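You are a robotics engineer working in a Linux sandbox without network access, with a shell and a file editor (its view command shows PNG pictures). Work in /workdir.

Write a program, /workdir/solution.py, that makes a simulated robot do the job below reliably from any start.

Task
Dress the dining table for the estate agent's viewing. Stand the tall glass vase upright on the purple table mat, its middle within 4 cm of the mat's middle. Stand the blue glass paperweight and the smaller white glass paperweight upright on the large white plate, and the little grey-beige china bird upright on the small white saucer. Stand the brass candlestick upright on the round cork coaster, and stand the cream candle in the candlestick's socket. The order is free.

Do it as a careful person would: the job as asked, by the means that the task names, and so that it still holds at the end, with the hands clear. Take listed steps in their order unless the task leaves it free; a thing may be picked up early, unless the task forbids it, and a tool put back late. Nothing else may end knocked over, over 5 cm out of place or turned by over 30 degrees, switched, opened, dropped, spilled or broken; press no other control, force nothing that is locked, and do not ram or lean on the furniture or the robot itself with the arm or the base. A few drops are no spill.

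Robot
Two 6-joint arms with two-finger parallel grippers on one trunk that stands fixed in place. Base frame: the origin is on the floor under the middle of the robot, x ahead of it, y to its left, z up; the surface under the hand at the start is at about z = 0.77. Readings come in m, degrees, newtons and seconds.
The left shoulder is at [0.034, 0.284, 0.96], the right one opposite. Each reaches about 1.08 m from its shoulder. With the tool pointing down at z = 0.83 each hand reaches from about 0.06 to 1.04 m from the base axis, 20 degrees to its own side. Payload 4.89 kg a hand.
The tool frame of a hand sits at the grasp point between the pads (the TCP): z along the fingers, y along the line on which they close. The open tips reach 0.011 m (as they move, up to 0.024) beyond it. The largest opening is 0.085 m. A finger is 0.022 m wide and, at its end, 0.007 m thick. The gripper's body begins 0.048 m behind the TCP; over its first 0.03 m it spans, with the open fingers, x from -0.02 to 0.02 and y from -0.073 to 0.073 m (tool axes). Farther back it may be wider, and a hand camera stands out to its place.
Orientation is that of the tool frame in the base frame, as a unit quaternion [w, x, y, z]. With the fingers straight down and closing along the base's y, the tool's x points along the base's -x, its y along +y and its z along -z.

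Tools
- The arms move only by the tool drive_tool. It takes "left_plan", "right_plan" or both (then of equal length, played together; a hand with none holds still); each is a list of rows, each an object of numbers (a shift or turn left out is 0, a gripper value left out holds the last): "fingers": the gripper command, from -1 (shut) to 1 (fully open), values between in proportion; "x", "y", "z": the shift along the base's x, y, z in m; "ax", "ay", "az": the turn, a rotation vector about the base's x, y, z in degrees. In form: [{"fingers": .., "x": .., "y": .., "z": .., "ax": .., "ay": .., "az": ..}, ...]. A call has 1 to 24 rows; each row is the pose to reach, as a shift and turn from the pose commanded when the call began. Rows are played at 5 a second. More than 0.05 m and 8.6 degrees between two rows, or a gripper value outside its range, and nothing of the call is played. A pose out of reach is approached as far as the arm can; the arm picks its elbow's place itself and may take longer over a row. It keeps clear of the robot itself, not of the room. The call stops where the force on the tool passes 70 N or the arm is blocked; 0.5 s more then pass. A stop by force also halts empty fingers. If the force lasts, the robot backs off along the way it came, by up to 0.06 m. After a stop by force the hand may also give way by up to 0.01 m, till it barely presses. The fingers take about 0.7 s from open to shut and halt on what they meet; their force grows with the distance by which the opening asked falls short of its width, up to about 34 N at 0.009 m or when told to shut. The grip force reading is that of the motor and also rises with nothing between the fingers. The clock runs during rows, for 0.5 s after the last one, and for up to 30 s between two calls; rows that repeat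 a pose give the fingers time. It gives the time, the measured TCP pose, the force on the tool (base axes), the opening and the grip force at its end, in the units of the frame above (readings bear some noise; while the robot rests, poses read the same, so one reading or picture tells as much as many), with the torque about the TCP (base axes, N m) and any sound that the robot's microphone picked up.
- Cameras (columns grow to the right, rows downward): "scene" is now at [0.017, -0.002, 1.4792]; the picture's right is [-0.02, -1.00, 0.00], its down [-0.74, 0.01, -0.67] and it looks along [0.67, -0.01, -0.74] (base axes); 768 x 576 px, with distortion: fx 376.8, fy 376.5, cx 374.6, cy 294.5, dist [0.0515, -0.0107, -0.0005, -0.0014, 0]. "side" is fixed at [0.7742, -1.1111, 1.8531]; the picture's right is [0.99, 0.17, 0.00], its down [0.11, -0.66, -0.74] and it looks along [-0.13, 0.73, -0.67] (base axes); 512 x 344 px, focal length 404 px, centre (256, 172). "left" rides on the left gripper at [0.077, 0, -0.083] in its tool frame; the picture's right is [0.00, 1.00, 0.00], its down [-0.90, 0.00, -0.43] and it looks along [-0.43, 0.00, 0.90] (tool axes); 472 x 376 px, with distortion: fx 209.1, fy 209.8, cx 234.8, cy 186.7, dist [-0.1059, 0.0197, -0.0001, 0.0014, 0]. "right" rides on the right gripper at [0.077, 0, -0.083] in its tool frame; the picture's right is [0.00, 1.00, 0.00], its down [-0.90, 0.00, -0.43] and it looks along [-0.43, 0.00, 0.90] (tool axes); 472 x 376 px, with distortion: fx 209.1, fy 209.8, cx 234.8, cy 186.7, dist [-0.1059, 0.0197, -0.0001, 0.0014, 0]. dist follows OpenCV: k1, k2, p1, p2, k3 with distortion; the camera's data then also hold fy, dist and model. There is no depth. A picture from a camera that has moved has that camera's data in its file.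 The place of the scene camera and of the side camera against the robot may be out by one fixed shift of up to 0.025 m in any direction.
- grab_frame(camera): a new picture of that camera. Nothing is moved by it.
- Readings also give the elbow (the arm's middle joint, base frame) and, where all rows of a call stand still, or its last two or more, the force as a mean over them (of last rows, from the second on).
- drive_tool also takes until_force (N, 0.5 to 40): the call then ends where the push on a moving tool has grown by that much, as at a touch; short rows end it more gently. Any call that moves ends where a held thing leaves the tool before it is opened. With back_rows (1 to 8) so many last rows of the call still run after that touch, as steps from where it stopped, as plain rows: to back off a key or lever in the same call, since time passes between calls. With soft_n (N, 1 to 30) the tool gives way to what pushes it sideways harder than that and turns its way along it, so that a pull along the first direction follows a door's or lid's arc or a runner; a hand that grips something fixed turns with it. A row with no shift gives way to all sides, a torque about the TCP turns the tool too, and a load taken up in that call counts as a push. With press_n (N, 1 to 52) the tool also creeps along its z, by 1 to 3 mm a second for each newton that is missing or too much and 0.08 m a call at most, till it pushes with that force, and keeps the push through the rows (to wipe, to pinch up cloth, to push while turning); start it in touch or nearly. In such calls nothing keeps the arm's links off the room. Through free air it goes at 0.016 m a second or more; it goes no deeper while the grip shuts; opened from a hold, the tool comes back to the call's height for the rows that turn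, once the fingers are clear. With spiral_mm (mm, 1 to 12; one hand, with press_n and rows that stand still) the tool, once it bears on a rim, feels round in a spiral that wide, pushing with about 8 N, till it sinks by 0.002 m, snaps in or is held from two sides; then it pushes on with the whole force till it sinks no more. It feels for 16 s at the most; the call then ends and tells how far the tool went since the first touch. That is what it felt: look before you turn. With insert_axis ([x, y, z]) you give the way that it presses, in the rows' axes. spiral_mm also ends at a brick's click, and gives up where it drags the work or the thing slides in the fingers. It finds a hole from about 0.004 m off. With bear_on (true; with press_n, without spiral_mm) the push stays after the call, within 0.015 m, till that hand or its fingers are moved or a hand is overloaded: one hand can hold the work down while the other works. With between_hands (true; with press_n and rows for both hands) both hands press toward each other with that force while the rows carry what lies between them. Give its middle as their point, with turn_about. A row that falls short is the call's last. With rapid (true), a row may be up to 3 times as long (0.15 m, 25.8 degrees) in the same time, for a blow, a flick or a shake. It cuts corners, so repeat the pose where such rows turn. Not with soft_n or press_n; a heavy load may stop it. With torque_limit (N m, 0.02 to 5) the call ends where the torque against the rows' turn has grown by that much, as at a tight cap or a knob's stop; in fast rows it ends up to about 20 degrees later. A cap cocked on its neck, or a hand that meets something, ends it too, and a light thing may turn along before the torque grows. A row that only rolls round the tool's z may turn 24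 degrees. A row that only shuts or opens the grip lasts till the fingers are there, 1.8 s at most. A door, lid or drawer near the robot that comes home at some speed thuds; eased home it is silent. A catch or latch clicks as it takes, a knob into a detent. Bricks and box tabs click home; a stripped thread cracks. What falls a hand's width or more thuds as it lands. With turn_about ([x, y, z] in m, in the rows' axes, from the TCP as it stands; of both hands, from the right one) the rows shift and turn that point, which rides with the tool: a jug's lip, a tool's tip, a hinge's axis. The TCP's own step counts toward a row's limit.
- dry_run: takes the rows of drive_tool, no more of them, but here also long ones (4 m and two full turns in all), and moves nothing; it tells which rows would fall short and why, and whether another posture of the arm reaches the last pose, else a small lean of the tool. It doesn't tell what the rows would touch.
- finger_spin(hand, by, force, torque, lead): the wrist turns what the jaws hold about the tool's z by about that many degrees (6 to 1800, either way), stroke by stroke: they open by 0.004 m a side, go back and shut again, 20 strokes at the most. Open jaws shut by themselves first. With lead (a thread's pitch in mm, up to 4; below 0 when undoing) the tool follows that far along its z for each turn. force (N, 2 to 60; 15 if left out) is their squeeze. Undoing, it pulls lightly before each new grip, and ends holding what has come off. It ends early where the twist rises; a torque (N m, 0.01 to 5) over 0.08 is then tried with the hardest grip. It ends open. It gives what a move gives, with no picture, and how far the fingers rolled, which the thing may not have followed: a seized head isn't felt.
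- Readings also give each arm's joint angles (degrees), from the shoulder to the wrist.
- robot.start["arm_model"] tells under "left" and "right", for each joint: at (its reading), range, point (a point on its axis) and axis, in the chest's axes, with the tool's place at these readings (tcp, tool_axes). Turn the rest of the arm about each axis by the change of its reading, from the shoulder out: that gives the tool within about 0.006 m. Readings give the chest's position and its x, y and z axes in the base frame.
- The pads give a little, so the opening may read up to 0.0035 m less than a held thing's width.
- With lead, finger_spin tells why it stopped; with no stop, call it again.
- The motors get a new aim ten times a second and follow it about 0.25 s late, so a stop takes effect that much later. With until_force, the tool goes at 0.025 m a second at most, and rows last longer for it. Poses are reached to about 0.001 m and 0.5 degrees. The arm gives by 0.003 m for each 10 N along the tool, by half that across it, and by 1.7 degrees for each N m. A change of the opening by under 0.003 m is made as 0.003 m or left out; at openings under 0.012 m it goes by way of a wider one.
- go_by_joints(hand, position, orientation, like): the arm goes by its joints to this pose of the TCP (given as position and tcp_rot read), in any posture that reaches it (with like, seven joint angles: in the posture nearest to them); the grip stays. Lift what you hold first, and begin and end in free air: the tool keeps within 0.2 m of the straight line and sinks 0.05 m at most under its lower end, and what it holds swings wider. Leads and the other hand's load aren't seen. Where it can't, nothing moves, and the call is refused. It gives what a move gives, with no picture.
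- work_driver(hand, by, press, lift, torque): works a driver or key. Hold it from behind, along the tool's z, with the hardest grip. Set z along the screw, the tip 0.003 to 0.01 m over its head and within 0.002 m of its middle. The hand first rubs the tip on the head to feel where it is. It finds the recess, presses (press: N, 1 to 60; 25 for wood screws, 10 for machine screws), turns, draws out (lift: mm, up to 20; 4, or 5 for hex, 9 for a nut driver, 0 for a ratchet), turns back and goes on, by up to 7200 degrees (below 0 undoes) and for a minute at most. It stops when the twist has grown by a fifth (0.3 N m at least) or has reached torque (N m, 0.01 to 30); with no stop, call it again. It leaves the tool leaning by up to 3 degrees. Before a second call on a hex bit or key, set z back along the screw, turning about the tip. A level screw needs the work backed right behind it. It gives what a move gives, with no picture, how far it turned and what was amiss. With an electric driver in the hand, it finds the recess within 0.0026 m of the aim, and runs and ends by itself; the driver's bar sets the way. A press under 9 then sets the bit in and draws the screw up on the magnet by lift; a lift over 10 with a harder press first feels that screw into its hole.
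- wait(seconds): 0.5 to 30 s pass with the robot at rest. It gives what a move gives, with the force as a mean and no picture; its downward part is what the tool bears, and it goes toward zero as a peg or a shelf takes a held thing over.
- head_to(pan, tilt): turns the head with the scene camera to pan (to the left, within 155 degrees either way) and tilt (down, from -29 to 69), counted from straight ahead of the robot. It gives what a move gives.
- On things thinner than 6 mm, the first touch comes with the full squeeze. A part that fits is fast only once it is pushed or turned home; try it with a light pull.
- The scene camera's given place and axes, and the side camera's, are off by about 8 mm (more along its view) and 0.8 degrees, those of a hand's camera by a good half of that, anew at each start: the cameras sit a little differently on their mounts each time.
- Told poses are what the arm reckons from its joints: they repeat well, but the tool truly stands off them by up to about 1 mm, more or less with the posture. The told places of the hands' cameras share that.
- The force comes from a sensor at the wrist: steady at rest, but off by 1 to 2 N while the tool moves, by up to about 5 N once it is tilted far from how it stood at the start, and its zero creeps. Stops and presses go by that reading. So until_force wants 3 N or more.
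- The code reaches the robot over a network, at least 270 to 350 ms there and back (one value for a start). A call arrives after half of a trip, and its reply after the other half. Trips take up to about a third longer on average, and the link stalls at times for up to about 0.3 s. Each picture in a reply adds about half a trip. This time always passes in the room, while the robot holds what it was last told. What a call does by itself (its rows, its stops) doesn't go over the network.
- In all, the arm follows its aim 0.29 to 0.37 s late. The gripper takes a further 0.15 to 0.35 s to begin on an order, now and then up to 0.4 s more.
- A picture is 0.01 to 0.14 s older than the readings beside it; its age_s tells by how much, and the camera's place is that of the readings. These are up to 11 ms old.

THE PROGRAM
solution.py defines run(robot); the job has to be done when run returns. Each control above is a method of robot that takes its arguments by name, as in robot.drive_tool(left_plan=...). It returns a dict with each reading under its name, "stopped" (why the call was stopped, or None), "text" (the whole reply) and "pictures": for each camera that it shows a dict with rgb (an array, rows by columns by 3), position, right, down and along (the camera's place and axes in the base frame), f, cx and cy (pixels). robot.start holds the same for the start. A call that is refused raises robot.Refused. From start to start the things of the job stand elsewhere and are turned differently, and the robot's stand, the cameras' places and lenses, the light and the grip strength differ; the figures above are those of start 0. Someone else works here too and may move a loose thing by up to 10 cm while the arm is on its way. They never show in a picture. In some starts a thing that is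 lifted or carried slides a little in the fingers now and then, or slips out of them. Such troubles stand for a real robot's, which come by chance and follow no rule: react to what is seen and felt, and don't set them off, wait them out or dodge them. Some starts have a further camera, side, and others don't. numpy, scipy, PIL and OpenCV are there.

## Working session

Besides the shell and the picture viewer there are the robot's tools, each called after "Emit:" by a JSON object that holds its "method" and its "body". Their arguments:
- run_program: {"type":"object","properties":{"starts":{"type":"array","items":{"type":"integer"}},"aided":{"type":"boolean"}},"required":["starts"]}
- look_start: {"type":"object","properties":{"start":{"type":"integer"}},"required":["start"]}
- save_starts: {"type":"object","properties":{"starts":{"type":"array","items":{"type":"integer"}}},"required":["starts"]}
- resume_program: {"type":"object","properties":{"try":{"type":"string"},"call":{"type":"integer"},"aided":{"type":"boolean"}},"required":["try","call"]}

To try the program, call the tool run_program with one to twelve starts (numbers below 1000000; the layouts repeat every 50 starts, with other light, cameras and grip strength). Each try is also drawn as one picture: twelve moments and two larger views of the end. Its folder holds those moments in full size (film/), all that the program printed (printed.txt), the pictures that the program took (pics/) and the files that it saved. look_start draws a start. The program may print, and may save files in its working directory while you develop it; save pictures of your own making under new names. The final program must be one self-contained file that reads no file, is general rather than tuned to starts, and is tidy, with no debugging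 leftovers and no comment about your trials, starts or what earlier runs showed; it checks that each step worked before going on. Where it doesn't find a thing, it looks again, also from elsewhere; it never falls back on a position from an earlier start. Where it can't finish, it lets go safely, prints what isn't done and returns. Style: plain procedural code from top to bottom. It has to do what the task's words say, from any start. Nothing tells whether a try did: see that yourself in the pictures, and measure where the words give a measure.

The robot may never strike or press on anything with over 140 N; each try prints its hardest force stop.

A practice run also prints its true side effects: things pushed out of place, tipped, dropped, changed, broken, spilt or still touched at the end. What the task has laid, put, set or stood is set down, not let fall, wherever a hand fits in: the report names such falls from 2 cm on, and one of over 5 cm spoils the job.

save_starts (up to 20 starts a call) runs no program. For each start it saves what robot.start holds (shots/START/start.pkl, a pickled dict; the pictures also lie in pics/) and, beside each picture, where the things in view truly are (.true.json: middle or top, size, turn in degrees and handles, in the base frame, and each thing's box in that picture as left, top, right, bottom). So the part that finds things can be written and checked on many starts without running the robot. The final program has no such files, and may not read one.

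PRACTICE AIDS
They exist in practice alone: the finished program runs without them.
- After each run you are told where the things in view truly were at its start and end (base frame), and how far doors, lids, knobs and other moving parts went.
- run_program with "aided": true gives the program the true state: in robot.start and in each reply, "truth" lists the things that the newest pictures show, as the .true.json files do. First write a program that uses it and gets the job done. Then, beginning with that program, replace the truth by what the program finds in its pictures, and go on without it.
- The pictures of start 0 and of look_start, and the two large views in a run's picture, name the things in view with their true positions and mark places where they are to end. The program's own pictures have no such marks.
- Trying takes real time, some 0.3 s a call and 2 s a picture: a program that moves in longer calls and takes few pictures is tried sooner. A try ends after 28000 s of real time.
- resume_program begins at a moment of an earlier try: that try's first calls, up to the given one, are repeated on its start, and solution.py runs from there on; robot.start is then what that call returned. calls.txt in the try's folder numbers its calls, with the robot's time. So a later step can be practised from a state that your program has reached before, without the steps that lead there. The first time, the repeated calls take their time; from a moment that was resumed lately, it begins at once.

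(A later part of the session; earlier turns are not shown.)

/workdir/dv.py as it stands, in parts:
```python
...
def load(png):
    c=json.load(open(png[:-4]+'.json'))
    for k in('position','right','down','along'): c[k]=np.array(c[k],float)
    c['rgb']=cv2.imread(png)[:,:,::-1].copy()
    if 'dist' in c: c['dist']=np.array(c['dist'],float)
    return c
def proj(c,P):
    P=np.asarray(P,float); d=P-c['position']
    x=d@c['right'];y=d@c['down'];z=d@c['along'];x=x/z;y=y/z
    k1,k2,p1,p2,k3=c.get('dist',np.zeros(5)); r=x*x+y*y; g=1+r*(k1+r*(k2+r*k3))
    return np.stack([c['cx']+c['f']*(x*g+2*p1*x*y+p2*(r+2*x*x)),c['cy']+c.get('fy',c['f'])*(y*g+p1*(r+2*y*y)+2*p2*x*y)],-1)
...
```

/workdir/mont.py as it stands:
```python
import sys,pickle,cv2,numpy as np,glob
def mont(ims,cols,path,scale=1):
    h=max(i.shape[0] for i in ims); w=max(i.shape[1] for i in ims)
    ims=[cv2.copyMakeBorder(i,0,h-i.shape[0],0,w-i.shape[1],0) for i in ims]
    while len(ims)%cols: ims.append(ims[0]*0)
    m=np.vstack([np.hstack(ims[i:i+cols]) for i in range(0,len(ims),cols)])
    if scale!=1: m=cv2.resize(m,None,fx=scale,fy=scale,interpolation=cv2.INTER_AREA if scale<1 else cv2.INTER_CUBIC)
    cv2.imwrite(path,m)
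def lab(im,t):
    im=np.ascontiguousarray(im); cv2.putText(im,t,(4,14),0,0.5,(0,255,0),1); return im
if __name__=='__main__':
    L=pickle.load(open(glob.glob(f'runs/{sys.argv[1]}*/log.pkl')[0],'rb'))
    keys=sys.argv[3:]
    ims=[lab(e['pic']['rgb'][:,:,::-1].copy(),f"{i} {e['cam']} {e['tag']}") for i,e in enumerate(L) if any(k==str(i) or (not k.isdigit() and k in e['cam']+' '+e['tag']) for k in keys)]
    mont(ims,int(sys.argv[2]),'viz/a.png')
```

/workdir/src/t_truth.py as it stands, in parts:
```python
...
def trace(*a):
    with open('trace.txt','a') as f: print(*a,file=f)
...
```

```bash
cd /workdir; for s in 8 11; do echo START $s; sed -n '/===== blue/,$p' runs/012_start$s/trace.txt | cut -c1-260; done; for r in 011_start5 012_start14 012_start8; do echo $r; sed -n '/===== vase/,/===== blue/p' runs/$r/trace.txt | tail -8 | cut -c1-300; done
```

```text
START 8
===== blue
plan blue 0.13 [-10.      0.      0.      0.07    0.076]
46.2 drive r11 [0.5055, -0.4352, 0.8944] F[-0.2, 0.3, 0.2] w0.0853  
48.2 drive r3 [0.5044, -0.4353, 0.8505] F[-0.1, 0.3, 0.1] w0.0853  
51.6 drive r10 [0.5046, -0.4345, 0.8049] F[-0.3, 0.5, 0.1] w0.0853  
54.5 drive r1 [0.5045, -0.4347, 0.8053] F[-0.2, 0.3, 0.0] w0.0757  
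57.5 drive r4 [0.5055, -0.4347, 0.8516] F[-2.0, 0.6, 9.3] w0.0493 row 4 (right hand): the held thing left the tool; the commanded  blue[0.507, -0.435, 0.805] y-96 t0 f0.77 
60.5 drive r14 [0.6193, -0.3975, 0.8484] F[0.9, -0.6, 0.0] w0.0 row 6 (right hand): the held thing left the tool; the commanded  blue[0.577, -0.393, 0.807] y-81 t79 f0.751 
START 11
===== blue
plan blue 0.07 [0.    0.    0.    0.065 0.076]
45.4 drive r9 [0.4851, -0.2206, 0.8954] F[0.4, -0.1, 0.1] w0.0853  
47.5 drive r4 [0.4842, -0.2195, 0.8498] F[-0.6, 0.1, 0.0] w0.0853  
50.6 drive r9 [0.4856, -0.2202, 0.8052] F[0.2, -0.4, -0.2] w0.0853  
53.1 drive r1 [0.4853, -0.2206, 0.8054] F[-0.6, 1.8, -0.3] w0.0755  
54.8 drive r4 [0.486, -0.2209, 0.845] F[0.2, 0.7, -6.0] w0.0755  blue[0.486, -0.221, 0.845] y179 t0 f0.81 
57.3 drive r20 [0.5207, -0.2926, 0.8596] F[-1.2, -4.2, 9.9] w0.0337 row 6 (right hand): the held thing left the tool; the commanded  blue[0.519, -0.292, 0.805] y172 t0 f0.77 
011_start5
21.8 drive l7 [0.7408, 0.0803, 1.1267] F[1.3, 0.5, -6.7] w0.0084 r7 [0.74, -0.0321, 1.127] F[-0.7, -0.1, -6.8] w0.0087  vase[0.737, 0.024, 0.966] y166 t2 f0.794 
26.9 drive l18 [0.9473, 0.1164, 1.1269] F[-5.2, 2.1, 3.0] w0.0069 r18 [0.9506, 0.0034, 1.1222] F[5.6, -2.7, -14.2] w0.0093  vase[0.945, 0.046, 0.956] y171 t6 f0.779 
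30.1 drive l18 [0.9471, 0.1158, 1.1208] F[-1.7, 1.2, 3.2] w0.006 r18 [0.9509, 0.0024, 1.1159] F[3.2, -2.0, -8.5] w0.0087 row 9 (left hand): the force on the tool changed by as much as w vase[0.945, 0.045, 0.95] y172 t5 f0.773 
32.7 drive l1 [0.9471, 0.1156, 1.121] F[-0.3, -1.2, 3.1] w0.03 r1 [0.9515, 0.0014, 1.1178] F[1.8, -1.0, 1.5] w0.0303  vase[0.948, 0.039, 0.948] y170 t3 f0.774 
34.6 drive l4 [0.9172, 0.1157, 1.1703] F[-0.1, -1.4, 2.9] w0.03 r4 [0.9181, 0.0045, 1.1659] F[1.1, 0.6, 0.7] w0.0303  vase[0.944, 0.027, 0.945] y162 t0 f0.776 
37.6 drive l9 [0.6596, 0.1999, 1.2001] F[0.3, -1.5, 2.6] w0.0852 r9 [0.66, -0.1997, 1.2003] F[0.7, 0.5, 0.5] w0.0852  
41.1 drive l10 [0.4195, 0.5196, 1.1797] F[0.1, -0.4, 1.4] w0.0852  
===== blue
012_start14
25.4 drive l7 [0.6484, -0.0251, 1.1266] F[-2.8, -3.9, -2.3] w0.0088 r7 [0.6494, -0.1385, 1.1228] F[4.3, -0.1, -16.2] w0.0091  vase[0.648, -0.1, 0.956] y79 t7 f0.778 
31.4 drive l23 [0.8969, 0.0664, 1.126] F[-4.9, 0.3, -1.4] w0.0065 r23 [0.9007, -0.0467, 1.1221] F[5.4, -2.8, -16.4] w0.0091  vase[0.898, -0.007, 0.955] y80 t7 f0.777 
34.4 drive l18 [0.8968, 0.0654, 1.1213] F[-2.0, -1.2, 1.0] w0.0065 r18 [0.9003, -0.0473, 1.1172] F[3.9, -1.9, -9.9] w0.0091 row 8 (left hand): the force on the tool changed by as much as w vase[0.898, -0.007, 0.95] y80 t7 f0.773 
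36.6 drive l1 [0.8972, 0.0658, 1.1213] F[0.1, -1.1, -0.5] w0.0299 r1 [0.8999, -0.0479, 1.1185] F[1.6, -3.8, -1.5] w0.0299  vase[0.9, -0.013, 0.949] y75 t4 f0.774 
38.4 drive l4 [0.8684, 0.0661, 1.1711] F[0.2, -1.8, -1.1] w0.0299 r4 [0.8688, -0.0459, 1.1672] F[1.1, -0.6, -0.9] w0.0296  vase[0.899, -0.027, 0.946] y72 t1 f0.776 
40.8 drive l7 [0.6597, 0.1994, 1.2001] F[-0.7, -0.5, -0.3] w0.0853 r7 [0.66, -0.1998, 1.2] F[1.4, -1.0, -0.7] w0.0853  vase[0.901, -0.027, 0.945] y72 t0 f0.776 
44.5 drive l11 [0.4192, 0.5204, 1.1797] F[0.5, 0.0, -0.1] w0.0853  
===== blue
012_start8
23.5 drive l7 [0.6598, 0.0288, 1.1214] F[0.3, -2.8, -11.0] w0.0087 r7 [0.6596, -0.0801, 1.1218] F[-3.7, 4.5, -6.7] w0.0087  vase[0.648, -0.025, 0.961] y-90 t0 f0.792 
29.1 drive l21 [0.8993, 0.066, 1.1197] F[3.2, 0.9, -17.1] w0.0087 r21 [0.8977, -0.0447, 1.1255] F[-7.2, 0.0, 0.4] w0.0072  vase[0.894, 0.014, 0.958] y-88 t2 f0.786 
32.6 drive l18 [0.8988, 0.0656, 1.1091] F[2.3, 1.4, -7.5] w0.0084 r18 [0.8975, -0.0447, 1.1149] F[-4.1, 1.0, 2.8] w0.0072 row 11 (right hand): the force on the tool changed by as much as vase[0.894, 0.014, 0.947] y-88 t2 f0.775 
34.8 drive l1 [0.899, 0.0653, 1.1092] F[-1.0, 2.5, -1.6] w0.0304 r1 [0.8976, -0.045, 1.1149] F[-2.0, -1.3, 1.8] w0.0299  vase[0.902, 0.014, 0.945] y-92 t0 f0.776 
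36.5 drive l4 [0.8682, 0.0664, 1.1585] F[-0.7, 2.5, -1.4] w0.0299 r4 [0.8686, -0.0455, 1.1648] F[-2.4, -1.0, 1.3] w0.0299  
38.9 drive l7 [0.6602, 0.1995, 1.2002] F[0.2, 1.4, -0.9] w0.0853 r7 [0.6597, -0.2001, 1.1999] F[-1.5, -0.8, 1.1] w0.0853  
42.5 drive l11 [0.4195, 0.5199, 1.18] F[-0.1, -0.1, -0.6] w0.0853  
===== blue
```

```bash
cd /workdir; cat > v2.py <<'E'
import glob,re
for d in sorted(glob.glob('runs/01[12]*'),key=lambda s:int(s.split('start')[1])):
    L=open(d+'/trace.txt').read().split('\n')
    i=[k for k,l in enumerate(L) if l.startswith('===== vase')][0]
    L=L[i:]
    j=[k for k,l in enumerate(L) if ' l1 [' in l][0]
    out=[]
    for l in L[j:j+6]:
        F=re.findall(r'F\[(.*?)\] w([\d.]+)',l); v=re.findall(r'vase\[(.*?)\] y\S+ t(\d+) f([\d.]+)',l)
        out.append(' '.join(f"{float(f.split(',')[2]):.0f}/{float(w)*1000:.1f}" for f,w in F)+(f" t{v[0][1]} f{v[0][2][2:]}" if v else ''))
    print(d[9:],L[1],' | '.join(out[:4]))
E
python3 v2.py
cat > v3.py <<'E'
import glob,pickle,numpy as np
from scipy.spatial.transform import Rotation as R
for d in sorted(glob.glob('runs/01[12]*'),key=lambda s:int(s.split('start')[1])):
    L=pickle.load(open(d+'/log.pkl','rb')); out=[]
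    for n in('blue','white','bird','stick','candle'):
        ps=[]
        for e in L:
            t=e['tag']
            if (t in('at '+n,'lifted '+n) or (t=='over '+n and (n!='stick' or e['now'][e['cam']+'_gripper_width']>.024)) or (n=='candle' and t in('over stick',) and e['now']['left_gripper_width']<.024)) and n in e['truth']:
                h=e['cam']; w,x,y,z=e['now'][h+'_tcp_rot']; r=R.from_quat([x,y,z,w]).as_matrix()
                ps.append((r.T@(np.array(e['truth'][n]['centre'])-e['now'][h+'_position'])*1000,e['truth'][n]['tilt'],e['now'][h+'_gripper_width'],e['now'][h+'_gripper_force']))
        if len(ps)>=3:
            a,b,c=ps[-3:]
            out.append(f"{n[:3]} {np.round(b[0]-a[0]).astype(int)}{np.round(c[0]-b[0]).astype(int)} t{c[1]} w{c[2]*1000:.0f}")
    print(d[14:],f"g{ps[-1][3] if ps else 0:.0f}",' | '.join(out).replace('  ',' ').replace('[ ','['))
E
python3 v3.py
```

```text
start3 tilt 46 0 2/11.2 2/10.9 | -8/10.4 -10/10.0 t1 f79 | -8/10.0 -9/9.2 t2 f789 | -1/8.8 -3/9.2 t2 f775
start4 tilt 43 0 -1/9.0 2/9.0 t0 f77 | -10/9.0 -9/9.0 t0 f792 | -10/9.0 -8/9.0 t0 f794 | -10/9.0 -8/8.6 t0 f794
start5 tilt 43 0 4/9.9 2/10.5 | -7/8.4 -7/8.7 t2 f794 | 3/6.9 -14/9.3 t6 f779 | 3/6.0 -8/8.7 t5 f773
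start6 tilt 43 0 2/10.0 -0/10.0 | -8/8.4 -10/8.0 t3 f789 | -7/8.0 -9/8.4 t3 f791 | -4/7.6 -5/7.6 t4 f776
start7 tilt 43 0 2/8.8 -2/8.0 t0 f77 | -7/8.8 -10/8.0 t0 f794 | -6/8.8 -10/8.0 t1 f793 | -1/8.8 -5/7.5 t0 f776
start8 tilt 43 0 -0/8.7 2/8.7 t0 f77 | -11/8.7 -7/8.7 t0 f792 | -17/8.7 0/7.2 t2 f786 | -8/8.4 3/7.2 t2 f775
start9 tilt 43 0 2/10.0 -1/10.0 | -8/9.5 -10/9.5 t0 f793 | -8/9.2 -10/9.2 t0 f793 | -2/8.8 -3/8.8 t0 f776
start10 tilt 43 0 3/8.1 3/9.2 t0 f77 | -8/8.1 -8/9.2 t0 f792 | -8/8.1 -7/9.2 t0 f791 | 2/8.1 0/8.8 t0 f776
start11 tilt 43 0 -0/9.9 -0/9.9 | -9/9.5 -10/9.9 t0 f793 | -10/9.2 -8/9.2 t1 f792 | -6/8.8 -1/8.5 t1 f776
start12 tilt 43 0 3/10.0 1/9.7 | -7/10.0 -9/9.7 t0 f793 | -6/9.7 -10/9.2 t0 f791 | 3/8.4 0/8.1 t1 f776
start13 tilt 49 0.01 1/10.8 2/9.2 t0 f77 | -10/8.8 -8/8.8 t2 f788 | -8/8.8 -8/8.4 t2 f786 | -0/8.8 1/8.4 t3 f775
start14 tilt 43 0 1/9.6 -0/8.8 | -2/8.8 -16/9.1 t7 f778 | -1/6.5 -16/9.1 t7 f777 | 1/6.5 -10/9.1 t7 f773
start15 tilt 43 0 -1/10.8 1/10.8 | -10/8.8 -11/9.6 t1 f79 | -10/8.8 -11/9.2 t2 f791 | -5/8.8 -4/9.2 t2 f775
start16 tilt 46 0.01 1/12.5 1/12.0 | -8/8.4 -10/8.0 t3 f791 | -8/8.4 -10/8.0 t2 f791 | -5/8.4 -4/8.0 t2 f776
start17 tilt 43 0 2/8.8 -1/8.8 t0 f77 | -8/8.8 -11/8.8 t0 f795 | -8/8.8 -11/8.4 t1 f794 | -5/8.4 -6/8.4 t1 f776
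start18 tilt 46 0 5/10.9 3/12.0 | -6/8.8 -7/9.9 t1 f788 | -6/8.8 -6/9.6 t2 f786 | 4/8.3 3/9.1 t2 f775
3 g30 blu [0 0 -1][0 0 0] t1 w75 | whi [0 0 0][-1 0 0] t0 w59 | bir [7 0 40][265 -473 -41] t0 w0 | sti [0 1 1][-1 0 -1] t0 w28 | can [1 -1 1][0 0 0] t1 w21
4 g39 blu [0 0 0][1 0 -1] t0 w76 | whi [0 0 0][-1 1 0] t0 w60 | bir [-1 1 0][0 -1 0] t0 w31 | sti [0 0 1][1 0 0] t0 w28 | can [1 -1 1][2 0 1] t0 w21
5 g41 blu [0 0 1][0 0 -1] t0 w76 | whi [0 0 0][1 0 1] t1 w59 | bir [1 0 0][0 0 0] t0 w31 | sti [0 0 1][1 1 0] t0 w28 | can [1 0 0][-3 0 1] t2 w21
6 g22 blu [0 0 1][0 1 0] t1 w75 | whi [0 0 0][0 0 1] t0 w60 | bir [0 1 0][0 0 1] t0 w31 | sti [0 0 1][0 0 0] t1 w28 | can [0 -1 0][0 1 -1] t1 w21
7 g39 blu [0 0 0][0 0 -1] t0 w75 | whi [0 1 0][0 1 0] t0 w60 | bir [0 1 0][2 1 0] t0 w31 | sti [0 0 1][0 1 -1] t0 w28 | can [0 0 0][-1 0 0] t1 w21
8 g0 
9 g30 blu [0 0 0][0 0 -1] t0 w76 | whi [1 0 0][0 0 1] t1 w59 | bir [0 0 0][0 1 0] t0 w31 | sti [0 0 1][1 0 -1] t1 w28 | can [0 -1 -1][1 1 1] t1 w21
10 g39 blu [0 -1 0][-1 1 0] t0 w76 | whi [0 -1 0][1 0 0] t0 w60 | bir [0 0 0][1 0 0] t0 w31 | sti [0 1 0][0 -1 0] t0 w28 | can [0 0 0][0 1 0] t1 w21
11 g0 
12 g40 blu [0 0 0][0 0 0] t0 w76 | whi [1 0 1][0 -1 -1] t0 w59 | bir [0 0 0][0 0 1] t0 w31 | sti [0 0 0][0 0 0] t1 w28 | can [0 -1 0][1 1 0] t1 w21
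13 g28 blu [0 0 0][-1 0 0] t1 w76 | whi [0 -1 1][0 0 0] t0 w60 | bir [0 0 0][0 0 0] t0 w31 | sti [0 0 0][-1 0 0] t0 w28 | can [0 0 0][0 0 2] t1 w21
14 g42 blu [-1 0 -1][1 0 1] t0 w75 | whi [0 0 0][1 0 0] t0 w59 | bir [0 -1 0][0 1 0] t0 w31 | sti [-1 0 0][0 0 -1] t1 w28 | can [1 0 0][0 0 0] t0 w21
15 g23 blu [0 0 -1][-1 1 0] t0 w75 | whi [0 1 0][1 0 0] t0 w60 | bir [0 0 0][0 0 -1] t0 w31 | sti [0 0 1][1 0 0] t0 w28 | can [0 0 0][0 0 0] t2 w21
16 g22 blu [0 0 0][0 0 0] t0 w76 | whi [1 0 1][0 0 -1] t0 w59 | bir [-1 0 0][0 0 0] t0 w31 | sti [0 -1 1][1 0 -1] t0 w28 | can [1 0 0][0 0 0] t0 w21
17 g26 blu [0 0 -1][0 0 3] t3 w75 | whi [0 0 1][0 1 0] t0 w60 | bir [0 0 0][-9 -1 0] t2 w31 | sti [0 0 0][0 0 1] t0 w28 | can [1 0 0][0 0 3] t1 w21
18 g29 blu [0 0 -1][0 0 1] t0 w76 | whi [1 -1 0][0 -1 0] t0 w60 | bir [1 0 0][-2 0 0] t2 w31 | sti [0 0 0][1 0 0] t0 w28 | can [1 0 0][-2 0 2] t2 w21
```

```bash
cd /workdir; cat > data.py <<'E'
import pickle,glob,numpy as np
def runs(pat='runs/01[12]*'):
    return sorted(glob.glob(pat),key=lambda s:(s[:8],int(s.split('start')[1])))
def entries(pat='runs/01[12]*',want=lambda e:True):
    for d in runs(pat):
        try: L=pickle.load(open(d+'/log.pkl','rb'))
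        except FileNotFoundError: continue
        for i,e in enumerate(L):
            e['id']=f"{d[5:8]}s{d.split('start')[1]}#{i}"; e['run']=d
            for k in('position','right','down','along','dist'): e['pic'][k]=np.array(e['pic'][k],float)
            if want(e): yield e
E
cat > v1.py <<'E'
import cv2,numpy as np,sys
from mont import mont,lab
from data import *
from dv import proj
ims=[]
for name,tags,size in(('bird',('near bird','pick white','at white','near white','placed bird','vase far'),0.06),('white',('pick bird','at bird','near bird','placed white'),0.05)):
  k=0
  for e in entries(want=lambda e:e['tag'] in tags and name in e['truth']):
    c=e['pic']; P=np.array(e['truth'][name]['centre']); d=np.linalg.norm(P-c['position']); uv=proj(c,P)
    if d>0.3 or not(40<uv[0]<430 and 30<uv[1]<240): continue
    el=np.degrees(np.arcsin((c['position'][2]-P[2])/d))
    if el>48 and k%1==0 and np.random.rand()<0.8: continue
    # virtual upright camera
    a=(P-c['position'])/d; r=np.cross(a,[0,0,1]); r/=np.linalg.norm(r); dn=np.cross(a,r)
    g=np.linspace(-size,size,200); X=P+g[None,:,None]*r+g[:,None,None]*dn
    m=proj(c,X).astype(np.float32)
    az=(np.degrees(np.arctan2(a[1],a[0]))-e['truth'][name]['yaw']+180)%360-180
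    ims.append(lab(cv2.remap(c['rgb'],m[...,0],m[...,1],cv2.INTER_CUBIC)[:,:,::-1].copy(),f"el{el:.0f} az{az:.0f}")); k+=1
    if k>=(24 if name=='bird' else 8): break
mont(ims,8,'viz/a.png')
E
python3 v1.py
```

```text
(no output)
```

View /workdir/viz/a.png

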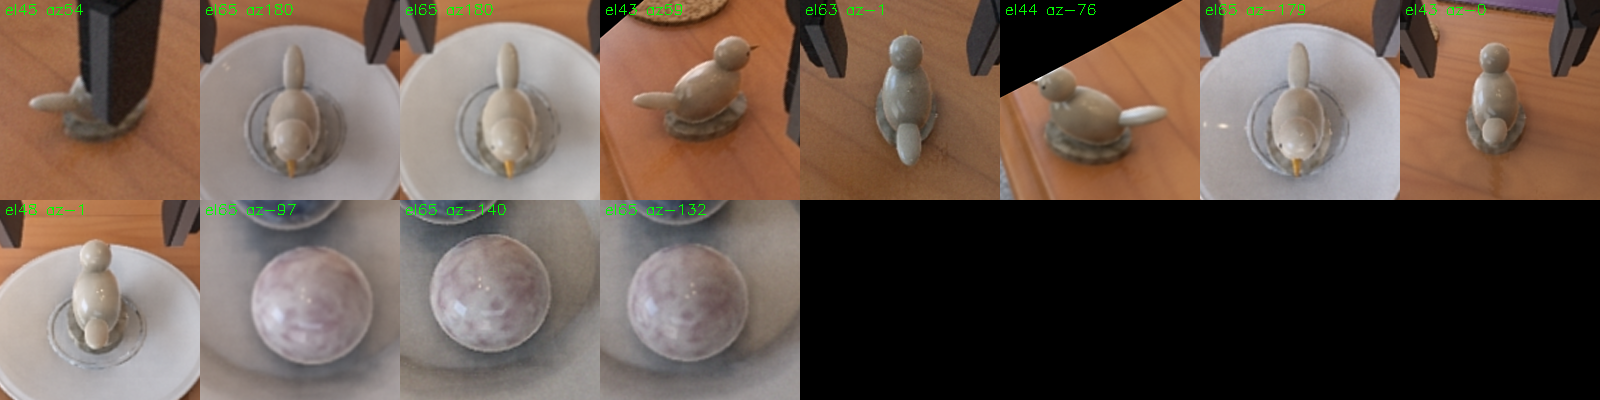

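```bash
cd /workdir; python3 - <<'E'
from data import *
import json
e=next(entries(want=lambda e:e['tag']=='survey'))
print(e['truth']['bird'],e['pic'].keys(),list(e['now'].keys()))
e=next(entries(want=lambda e:e['tag']=='pick bird'))
print(e['truth']['bird'])
print(json.load(open('shots/0/pics/000_left.true.json'))[:1] if isinstance(json.load(open('shots/0/pics/000_left.true.json')),list) else list(json.load(open('shots/0/pics/000_left.true.json')).items())[:2])
T=pickle.load(open('truth.pkl','rb'))
for n,t in T[0].items(): print(n,t['size'],t['centre'],t['foot_top_z'])
E
```

```text
{'name': 'china bird', 'centre': [0.635, -0.172, 0.796], 'size': [0.078, 0.044, 0.053], 'yaw': -8.0, 'tilt': 0, 'foot_top_z': [0.77, 0.822]} dict_keys(['position', 'right', 'down', 'along', 'f', 'cx', 'cy', 'fy', 'dist', 'model', 'age_s', 'rgb']) ['stopped', 'time_s', 'left_position', 'left_tcp_rot', 'left_contact_force', 'left_moment', 'left_gripper_width', 'left_gripper_force', 'left_joint angles', 'left_elbow', 'right_position', 'right_tcp_rot', 'right_contact_force', 'right_moment', 'right_gripper_width', 'right_gripper_force', 'right_joint angles', 'right_elbow', 'chest position', 'chest axes', 'head pan, tilt', "left joints allow a turn about the tool's z of", "right joints allow a turn about the tool's z of"]
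{'name': 'china bird', 'centre': [0.635, -0.172, 0.796], 'size': [0.078, 0.044, 0.053], 'yaw': -8.0, 'tilt': 0, 'foot_top_z': [0.77, 0.822]}
[('time_s', 0.0), ('things', [{'name': 'tall glass vase', 'centre': [0.697, -0.06, 0.939], 'size': [0.122, 0.122, 0.338], 'yaw': -88.0, 'tilt': 0, 'foot_top_z': [0.77, 1.108], 'box': [-8, 175, 161, 360]}, {'name': 'table mat', 'centre': [0.94, 0.01, 0.773], 'size': [0.29, 0.215, 0.006], 'yaw': -90.0, 'tilt': 0, 'foot_top_z': [0.77, 0.776], 'box': [133, 237, 219, 292]}, {'name': 'glass paperweight', 'centre': [0.6, -0.533, 0.805], 'size': [0.076, 0.076, 0.071], 'yaw': 105.0, 'tilt': 0, 'foot_top_z': [0.77, 0.841]}, {'name': 'dinner plate', 'centre': [0.83, -0.29, 0.782], 'size': [0.27, 0.266, 0.025], 'yaw': -90.0, 'tilt': 0, 'foot_top_z': [0.77, 0.795], 'box': [19, 199, 78, 250]}, {'name': 'glass paperweight', 'centre': [0.587, -0.238, 0.793], 'size': [0.06, 0.06, 0.046], 'yaw': -16.0, 'tilt': 0, 'foot_top_z': [0.77, 0.816], 'box': [35, 146, 64, 171]}, {'name': 'china bird', 'centre': [0.556, -0.076, 0.796], 'size': [0.078, 0.044, 0.053], 'yaw': 65.0, 'tilt': 0, 'foot_top_z': [0.77, 0.822], 'box': [89, 133, 130, 158]}, {'name': 'saucer', 'centre': [0.896, 0.332, 0.78], 'size': [0.15, 0.148, 0.02], 'yaw': 0.0, 'tilt': 0, 'foot_top_z': [0.77, 0.79], 'box': [252, 240, 301, 278]}, {'name': 'brass candlestick', 'centre': [0.707, 0.404, 0.84], 'size': [0.09, 0.09, 0.139], 'yaw': 97.0, 'tilt': 0, 'foot_top_z': [0.77, 0.909], 'box': [294, 184, 342, 239]}, {'name': 'coaster', 'centre': [0.558, 0.172, 0.773], 'size': [0.1, 0.1, 0.006], 'yaw': 108.0, 'tilt': 0, 'foot_top_z': [0.77, 0.776], 'box': [197, 118, 242, 163]}, {'name': 'dinner candle', 'centre': [0.573, 0.31, 0.78], 'size': [0.021, 0.021, 0.194], 'yaw': -90.0, 'tilt': 90, 'foot_top_z':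 [0.768, 0.792], 'box': [273, 100, 289, 190]}, {'name': "left candlestick's socket", 'top': [0.707, 0.404, 0.882], 'size': [0.022, 0.022], 'yaw': 97.0}])]
vase [0.122, 0.122, 0.338] [0.697, -0.06, 0.939] [0.77, 1.108]
mat [0.29, 0.215, 0.006] [0.94, 0.01, 0.773] [0.77, 0.776]
blue [0.076, 0.076, 0.071] [0.6, -0.533, 0.805] [0.77, 0.841]
plate [0.27, 0.266, 0.025] [0.83, -0.29, 0.782] [0.77, 0.795]
white [0.06, 0.06, 0.046] [0.587, -0.238, 0.793] [0.77, 0.816]
bird [0.078, 0.044, 0.053] [0.556, -0.076, 0.796] [0.77, 0.822]
saucer [0.15, 0.148, 0.02] [0.896, 0.332, 0.78] [0.77, 0.79]
stick [0.09, 0.09, 0.139] [0.707, 0.404, 0.84] [0.77, 0.909]
coaster [0.1, 0.1, 0.006] [0.558, 0.172, 0.773] [0.77, 0.776]
candle [0.021, 0.021, 0.194] [0.573, 0.31, 0.78] [0.768, 0.792]
```

```bash
cd /workdir; cat > stats.py <<'E'
import numpy as np,cv2,pickle,json,glob
from data import *
from dv import proj,load
R={'blue':(.02,.035),'white':(.016,.025),'bird':(.008,.028),'plate':(.11,.024),'saucer':(.05,.014),'coaster':(.035,.006),'mat':(.08,.006),'stick':(.028,.012),'candle':(.003,.011),'salt':(.01,.03)}
def chroma(rgb):
    l=np.log(cv2.GaussianBlur(rgb.astype(np.float32),(0,0),0.8)+6)
    return np.dstack([l[...,0]-l[...,1],l[...,2]-l[...,1],l[...,1]])
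rows=[];woods=[]
def add(c,T,boxes,cam,id):
    F=chroma(c['rgb']); h,w=F.shape[:2]
    X=np.stack(np.meshgrid(np.linspace(.55,1.15,60),np.linspace(-.8,.8,120)),-1).reshape(-1,2); X=np.c_[X,np.full(len(X),.77)]
    z=(X-c['position'])@c['along']; d=np.linalg.norm(X-c['position'],axis=1); X=X[z>0.55*d]
    uv=proj(c,X).round().astype(int); ok=(uv[:,0]>=0)&(uv[:,0]<w)&(uv[:,1]>=0)&(uv[:,1]<h); f=F[uv[ok,1],uv[ok,0]]
    f=f[(f[:,0]-f[:,1]>0.5)&(f[:,2]>3.5)]
    if len(f)<100: return
    wd=np.median(f,0); woods.append((cam,id,wd,f[::10]))
    for n,(r,z) in R.items():
        if n not in T: continue
        P=np.array(T[n]['centre']); P[2]=T[n]['foot_top_z'][0]+z
        if P[2]>0.83: continue
        off=0
        if boxes is not None:
            if n not in boxes: continue
            b=boxes[n]; off=np.array([b[0]+b[2],b[1]+b[3]])/2-proj(c,np.array(T[n]['centre']))
        a=np.random.rand(30)*6.28; rr=r*np.sqrt(np.random.rand(30)) if n!='stick' else r*(.7+.4*np.random.rand(30))
        X=P+np.c_[rr*np.cos(a),rr*np.sin(a),0*a]
        if ((X-c['position'])@c['along']/np.linalg.norm(X-c['position'],axis=1)).min()<0.6: continue
        uv=(proj(c,X)+off).round().astype(int)
        if uv.min()<0 or uv[:,0].max()>=w or uv[:,1].max()>=(h if cam=='scene' else 225): continue
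        rows.append((n,cam,id,F[uv[:,1],uv[:,0]],wd))
for e in entries(want=lambda e:e['cam']!='scene' and e['tag'].split()[0] in('pick','near','overview','vase') and e['tag']!='near stick'):
    add(e['pic'],e['truth'],None,e['cam'],e['id'])
N={'vase':'vase','mat':'mat','plate':'plate','bird':'bird','saucer':'saucer','candlestick':'stick','coaster':'coaster','candle':'candle','shaker':'salt'}
for s in range(60):
  for cam in('scene','left','right'):
    c=load(f'shots/{s}/pics/000_{cam}.png'); T={};B={}
    for t in json.load(open(f'shots/{s}/pics/000_{cam}.true.json'))['things']:
        n=t['name']; n=('blue' if t['size'][0]>0.07 else 'white') if n=='glass paperweight' else N.get(n.split()[-1])
        if n:
            T[n]=t
            if 'box' in t:B[n]=t['box']
    add(c,T,B,cam,f'shot{s}')
pickle.dump((rows,woods),open('stats.pkl','wb'))
E
python3 stats.py; cat > plot.py <<'E'
import pickle,numpy as np,cv2
rows,woods=pickle.load(open('stats.pkl','rb'))
col={'blue':(255,0,0),'white':(200,150,255),'bird':(0,160,0),'plate':(255,255,255),'saucer':(255,255,0),'coaster':(0,0,255),'mat':(200,0,200),'stick':(0,255,255),'candle':(120,255,120),'salt':(128,128,128)}
def panel(fn,xr,yr,t):
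    im=np.zeros((620,620,3),np.uint8)
    def put(p,c):
        x=int((p[0]-xr[0])/(xr[1]-xr[0])*620);y=int((yr[1]-p[1])/(yr[1]-yr[0])*620); cv2.circle(im,(x,y),1,c,-1)
    for cam,id,wd,f in woods:
        for q in f[::25]: put(fn(q,wd),(0,70,140))
    for n,cam,id,f,wd in rows:
        if np.median(f[:,2])>3.7 or n in('blue','mat'): put(fn(np.median(f,0),wd),col[n])
    for v in np.arange(-2,6,.2):
        x=int((v-xr[0])/(xr[1]-xr[0])*620);y=int((yr[1]-v)/(yr[1]-yr[0])*620)
        cv2.putText(im,f'{v:.1f}',(x,612),0,.35,(255,255,255));cv2.putText(im,f'{v:.1f}',(0,y),0,.35,(255,255,255))
    cv2.putText(im,t,(60,14),0,.5,(0,255,0))
    return im
cv2.imwrite('viz/a.png',np.hstack([panel(lambda f,w:f,(-.6,.9),(-1.3,.7),'raw'),panel(lambda f,w:f-w,(-1.1,.4),(-.8,1.2),'minus wood'),panel(lambda f,w:((f-w)[1]-(f-w)[0],(f-w)[2]),(-.6,1.8),(-.8,1.0),'pale vs bright')]))
for cam in('scene','left','right'):
    w=np.array([x[2] for x in woods if x[0]==cam]); print(cam,len(w),w.mean(0).round(2),w.std(0).round(3))
E
python3 plot.py
```

```text
scene 60 [ 0.41 -0.43  4.69] [0.026 0.02  0.07 ]
left 175 [ 0.4  -0.41  4.71] [0.035 0.04  0.09 ]
right 155 [ 0.42 -0.42  4.67] [0.03  0.028 0.098]
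```

View /workdir/viz/a.png

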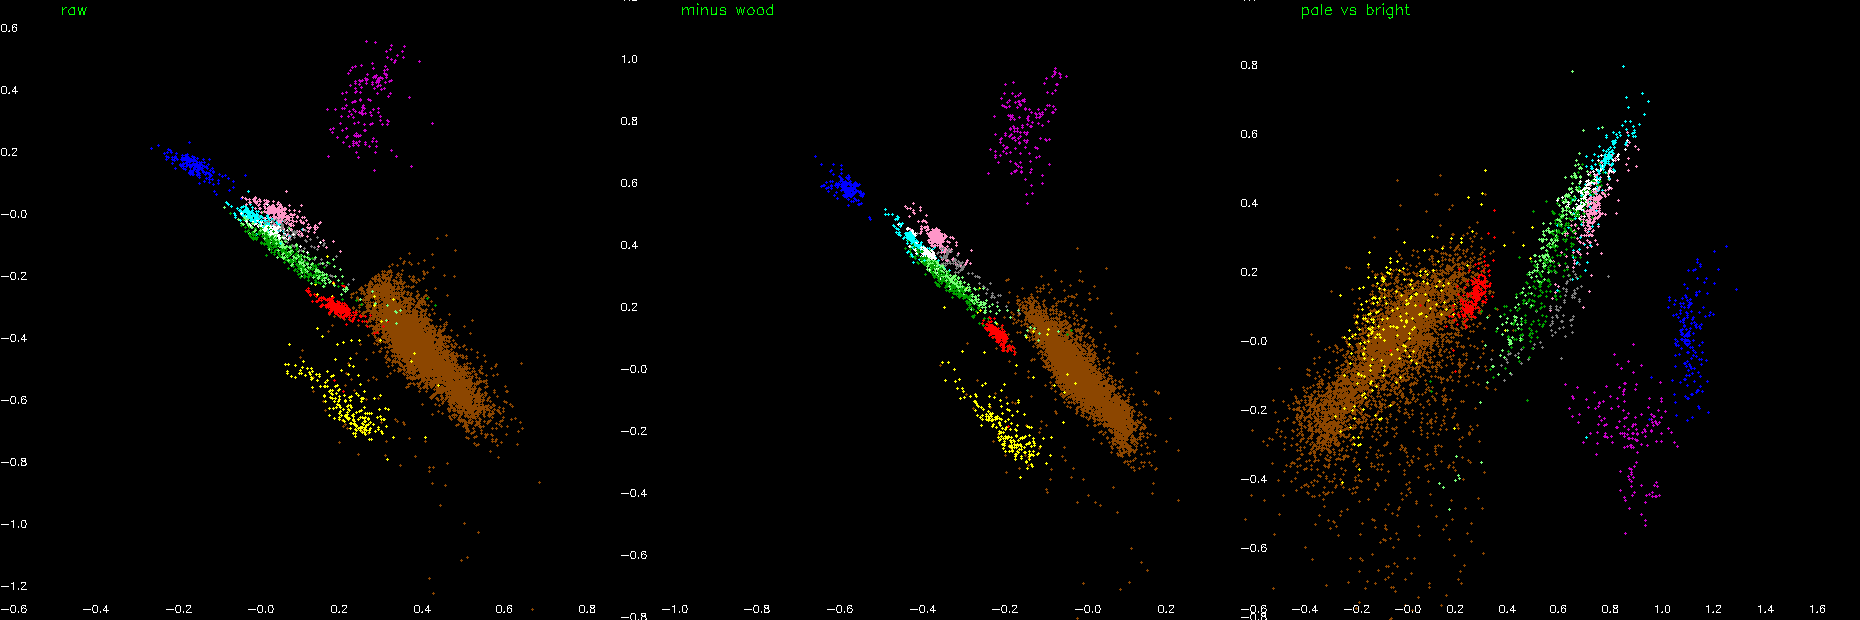

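```bash
cd /workdir; cat > v1.py <<'E'
import cv2,numpy as np,sys
from mont import mont,lab
from data import *
ims=[]
E=list(entries('runs/012_start1[36]',want=lambda e:e['tag'] in('overview','vase far','vase near')))
for e in E: ims.append(lab(e['pic']['rgb'][:,:,::-1].copy(),e['id']+e['tag']))
mont(ims,4,'viz/a.png')
E
python3 v1.py
```

```text
(no output)
```

View /workdir/viz/a.png

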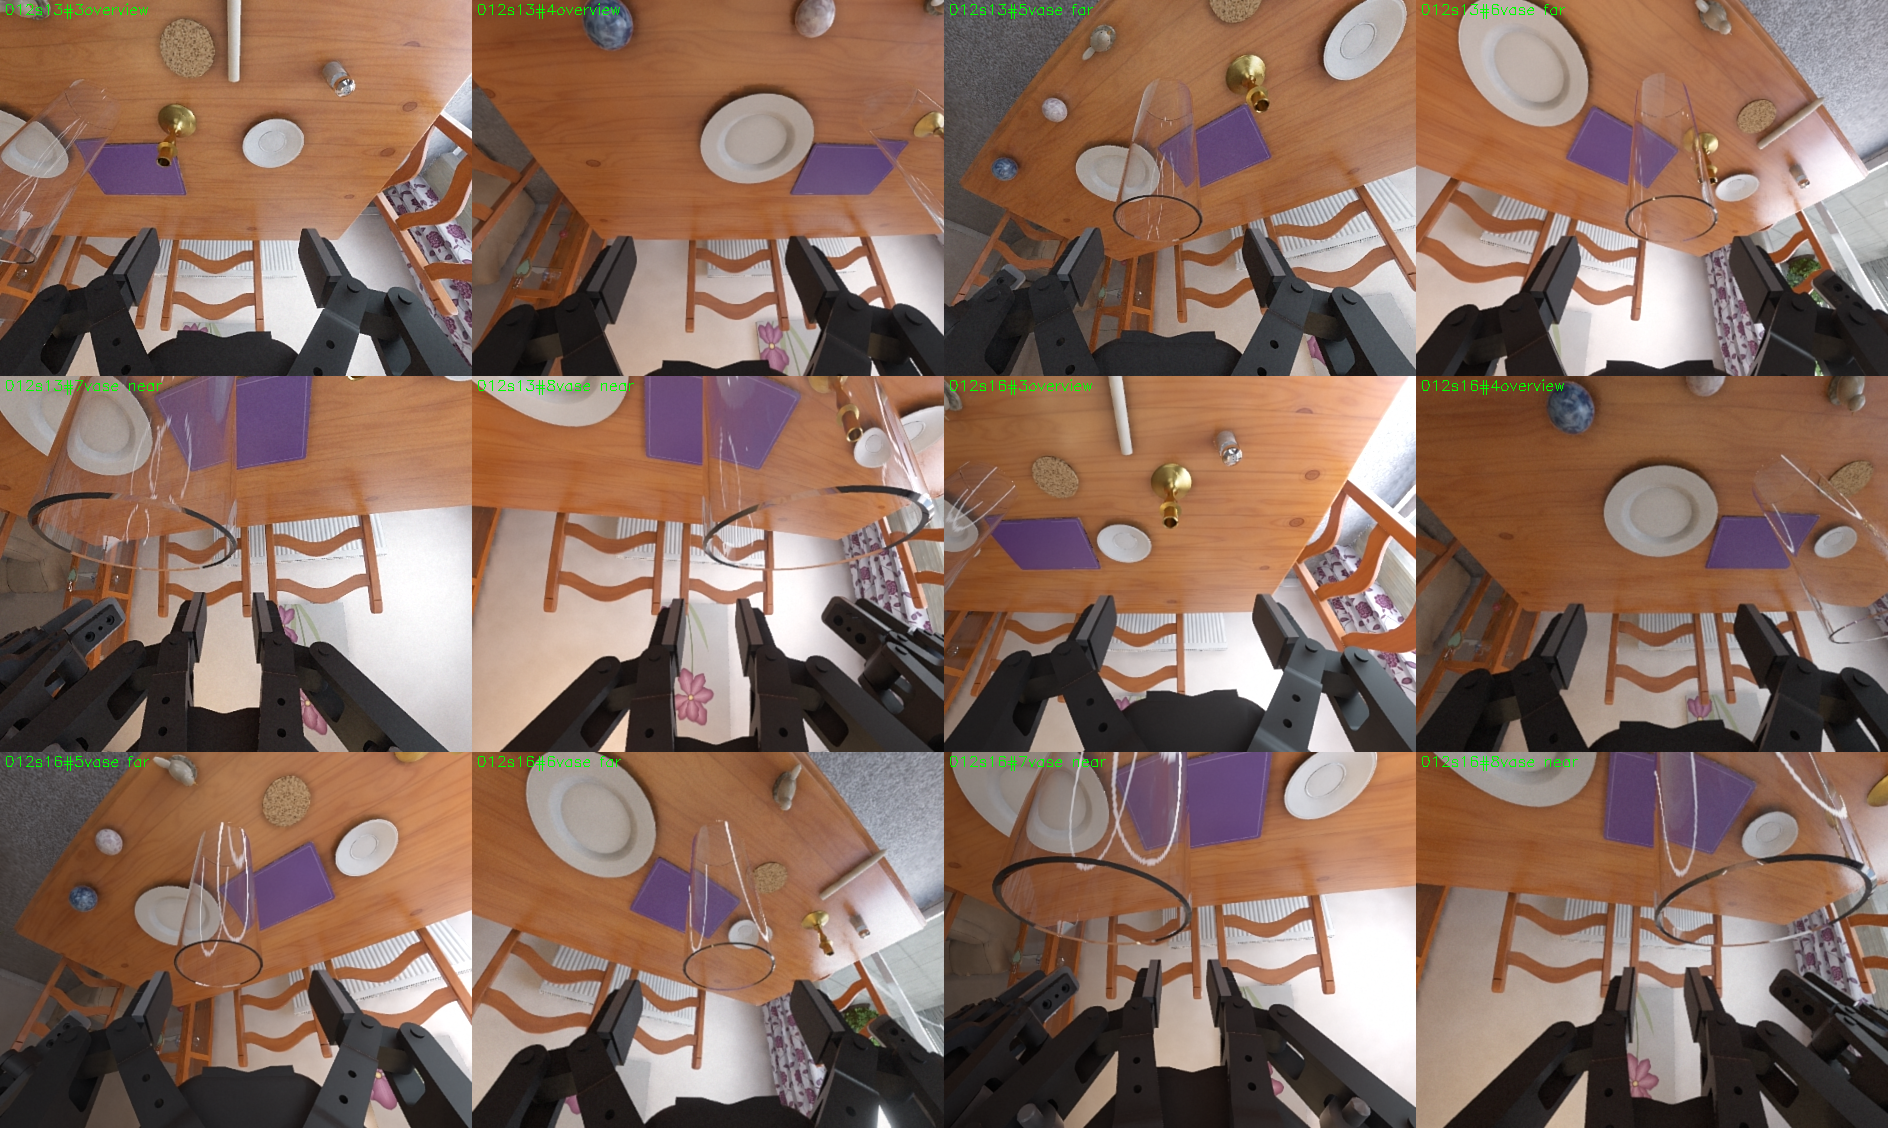

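```bash
cd /workdir; python3 - <<'E'
import pickle,numpy as np
rows,woods=pickle.load(open('stats.pkl','rb'))
M=np.array([[-.55,.83,0],[-.83,-.55,0],[0,0,1]])
def pr(n,f):
    q=np.percentile(f,[3,16,50,84,97],axis=0).T
    print(f'{n:8s}',' | '.join(' '.join(f'{v:5.2f}' for v in r) for r in q))
pr('wood',np.concatenate([(f-wd)@M.T for _,_,wd,f in woods]))
for n in('blue','white','bird','plate','saucer','coaster','mat','stick','candle','salt'):
    pr(n,np.concatenate([(f-wd)@M.T for m,cam,id,f,wd in rows if m==n and np.median(f[:,2])>3.9]))
from data import *
import cv2
F=[];G=[]
for e in entries('runs/012*',want=lambda e:e['tag'] in('pick blue','pick stick','pick candle')):
    l=np.log(cv2.GaussianBlur(e['pic']['rgb'].astype(np.float32),(0,0),0.8)+6); f=np.dstack([l[...,0]-l[...,1],l[...,2]-l[...,1],l[...,1]])-[.41,-.42,4.69]
    if e['tag']=='pick blue': F.append(f[335:360,80:105].reshape(-1,3)@M.T);F.append(f[335:360,370:395].reshape(-1,3)@M.T)
pr('finger',np.concatenate(F))
E
cat > v1.py <<'E'
import cv2,numpy as np,sys
from mont import mont,lab
from data import *
from dv import proj
from scipy.spatial.transform import Rotation as R
ims=[]
for e in entries('runs/012_start1[3467]',want=lambda e:e['tag'] in('pick blue','pick stick')):
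    c=e['pic'];h=e['cam'];n=e['now']; w,x,y,z=n[h+'_tcp_rot']; r=R.from_quat([x,y,z,w]).as_matrix(); W=n[h+'_gripper_width']
    tip=np.sqrt(0.0575 ** 2 - (W / 2 - 0.0055) ** 2) - 0.033
    P=np.array([[a,-(W/2+b),tip-d] for a in(-.011,.011) for b in(0,.007) for d in(0,.037)])@r.T+n[h+'_position']
    uv=proj(c,P); o=(uv.mean(0)-[45,45]).astype(int)
    im=cv2.resize((255*(c['rgb'][o[1]:o[1]+90,o[0]:o[0]+90,::-1]/255)**.6).astype(np.uint8),None,fx=4,fy=4,interpolation=cv2.INTER_CUBIC)
    for q in uv: cv2.circle(im,tuple(((q-o+.5)*4).astype(int)),2,(0,255,0),-1)
    ims.append(lab(im,e['id']+f' {W}'))
mont(ims,4,'viz/a.png')
E
python3 v1.py
```

```text
wood     -0.24 -0.14  0.00  0.11  0.20 | -0.06 -0.03 -0.00  0.02  0.06 | -0.40 -0.19 -0.00  0.12  0.22
blue      0.69  0.75  0.79  0.85  0.91 |  0.08  0.11  0.13  0.15  0.17 | -0.41 -0.19  0.04  0.21  0.36
white     0.43  0.49  0.54  0.58  0.64 | -0.01  0.02  0.04  0.06  0.07 |  0.08  0.23  0.39  0.49  0.59
bird      0.25  0.34  0.43  0.50  0.55 |  0.05  0.08  0.09  0.11  0.12 | -0.09  0.06  0.26  0.42  0.51
plate     0.43  0.48  0.52  0.58  0.63 |  0.07  0.08  0.09  0.10  0.11 |  0.21  0.38  0.44  0.52  0.59
saucer    0.33  0.50  0.56  0.60  0.66 |  0.03  0.08  0.09  0.10  0.12 | -0.24  0.37  0.52  0.61  0.69
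coaster   0.13  0.17  0.20  0.23  0.25 |  0.07  0.08  0.09  0.10  0.11 |  0.01  0.08  0.14  0.20  0.26
mat       0.38  0.60  0.73  0.81  0.85 | -0.51 -0.41 -0.34 -0.22 -0.10 | -0.49 -0.40 -0.26 -0.09  0.14
stick    -0.39 -0.21 -0.06  0.23  0.44 |  0.00  0.17  0.23  0.27  0.30 | -0.51 -0.26  0.09  0.46  0.78
candle    0.19  0.30  0.41  0.48  0.51 |  0.02  0.06  0.08  0.09  0.11 | -0.33  0.03  0.29  0.45  0.56
salt      0.20  0.33  0.45  0.52  0.57 | -0.01  0.03  0.04  0.07  0.09 | -0.16 -0.05  0.08  0.21  0.30
finger   -0.09  0.22  0.53  0.59  0.63 | -0.11 -0.03  0.04  0.08  0.10 | -1.51 -1.24 -0.95 -0.43  0.16
```

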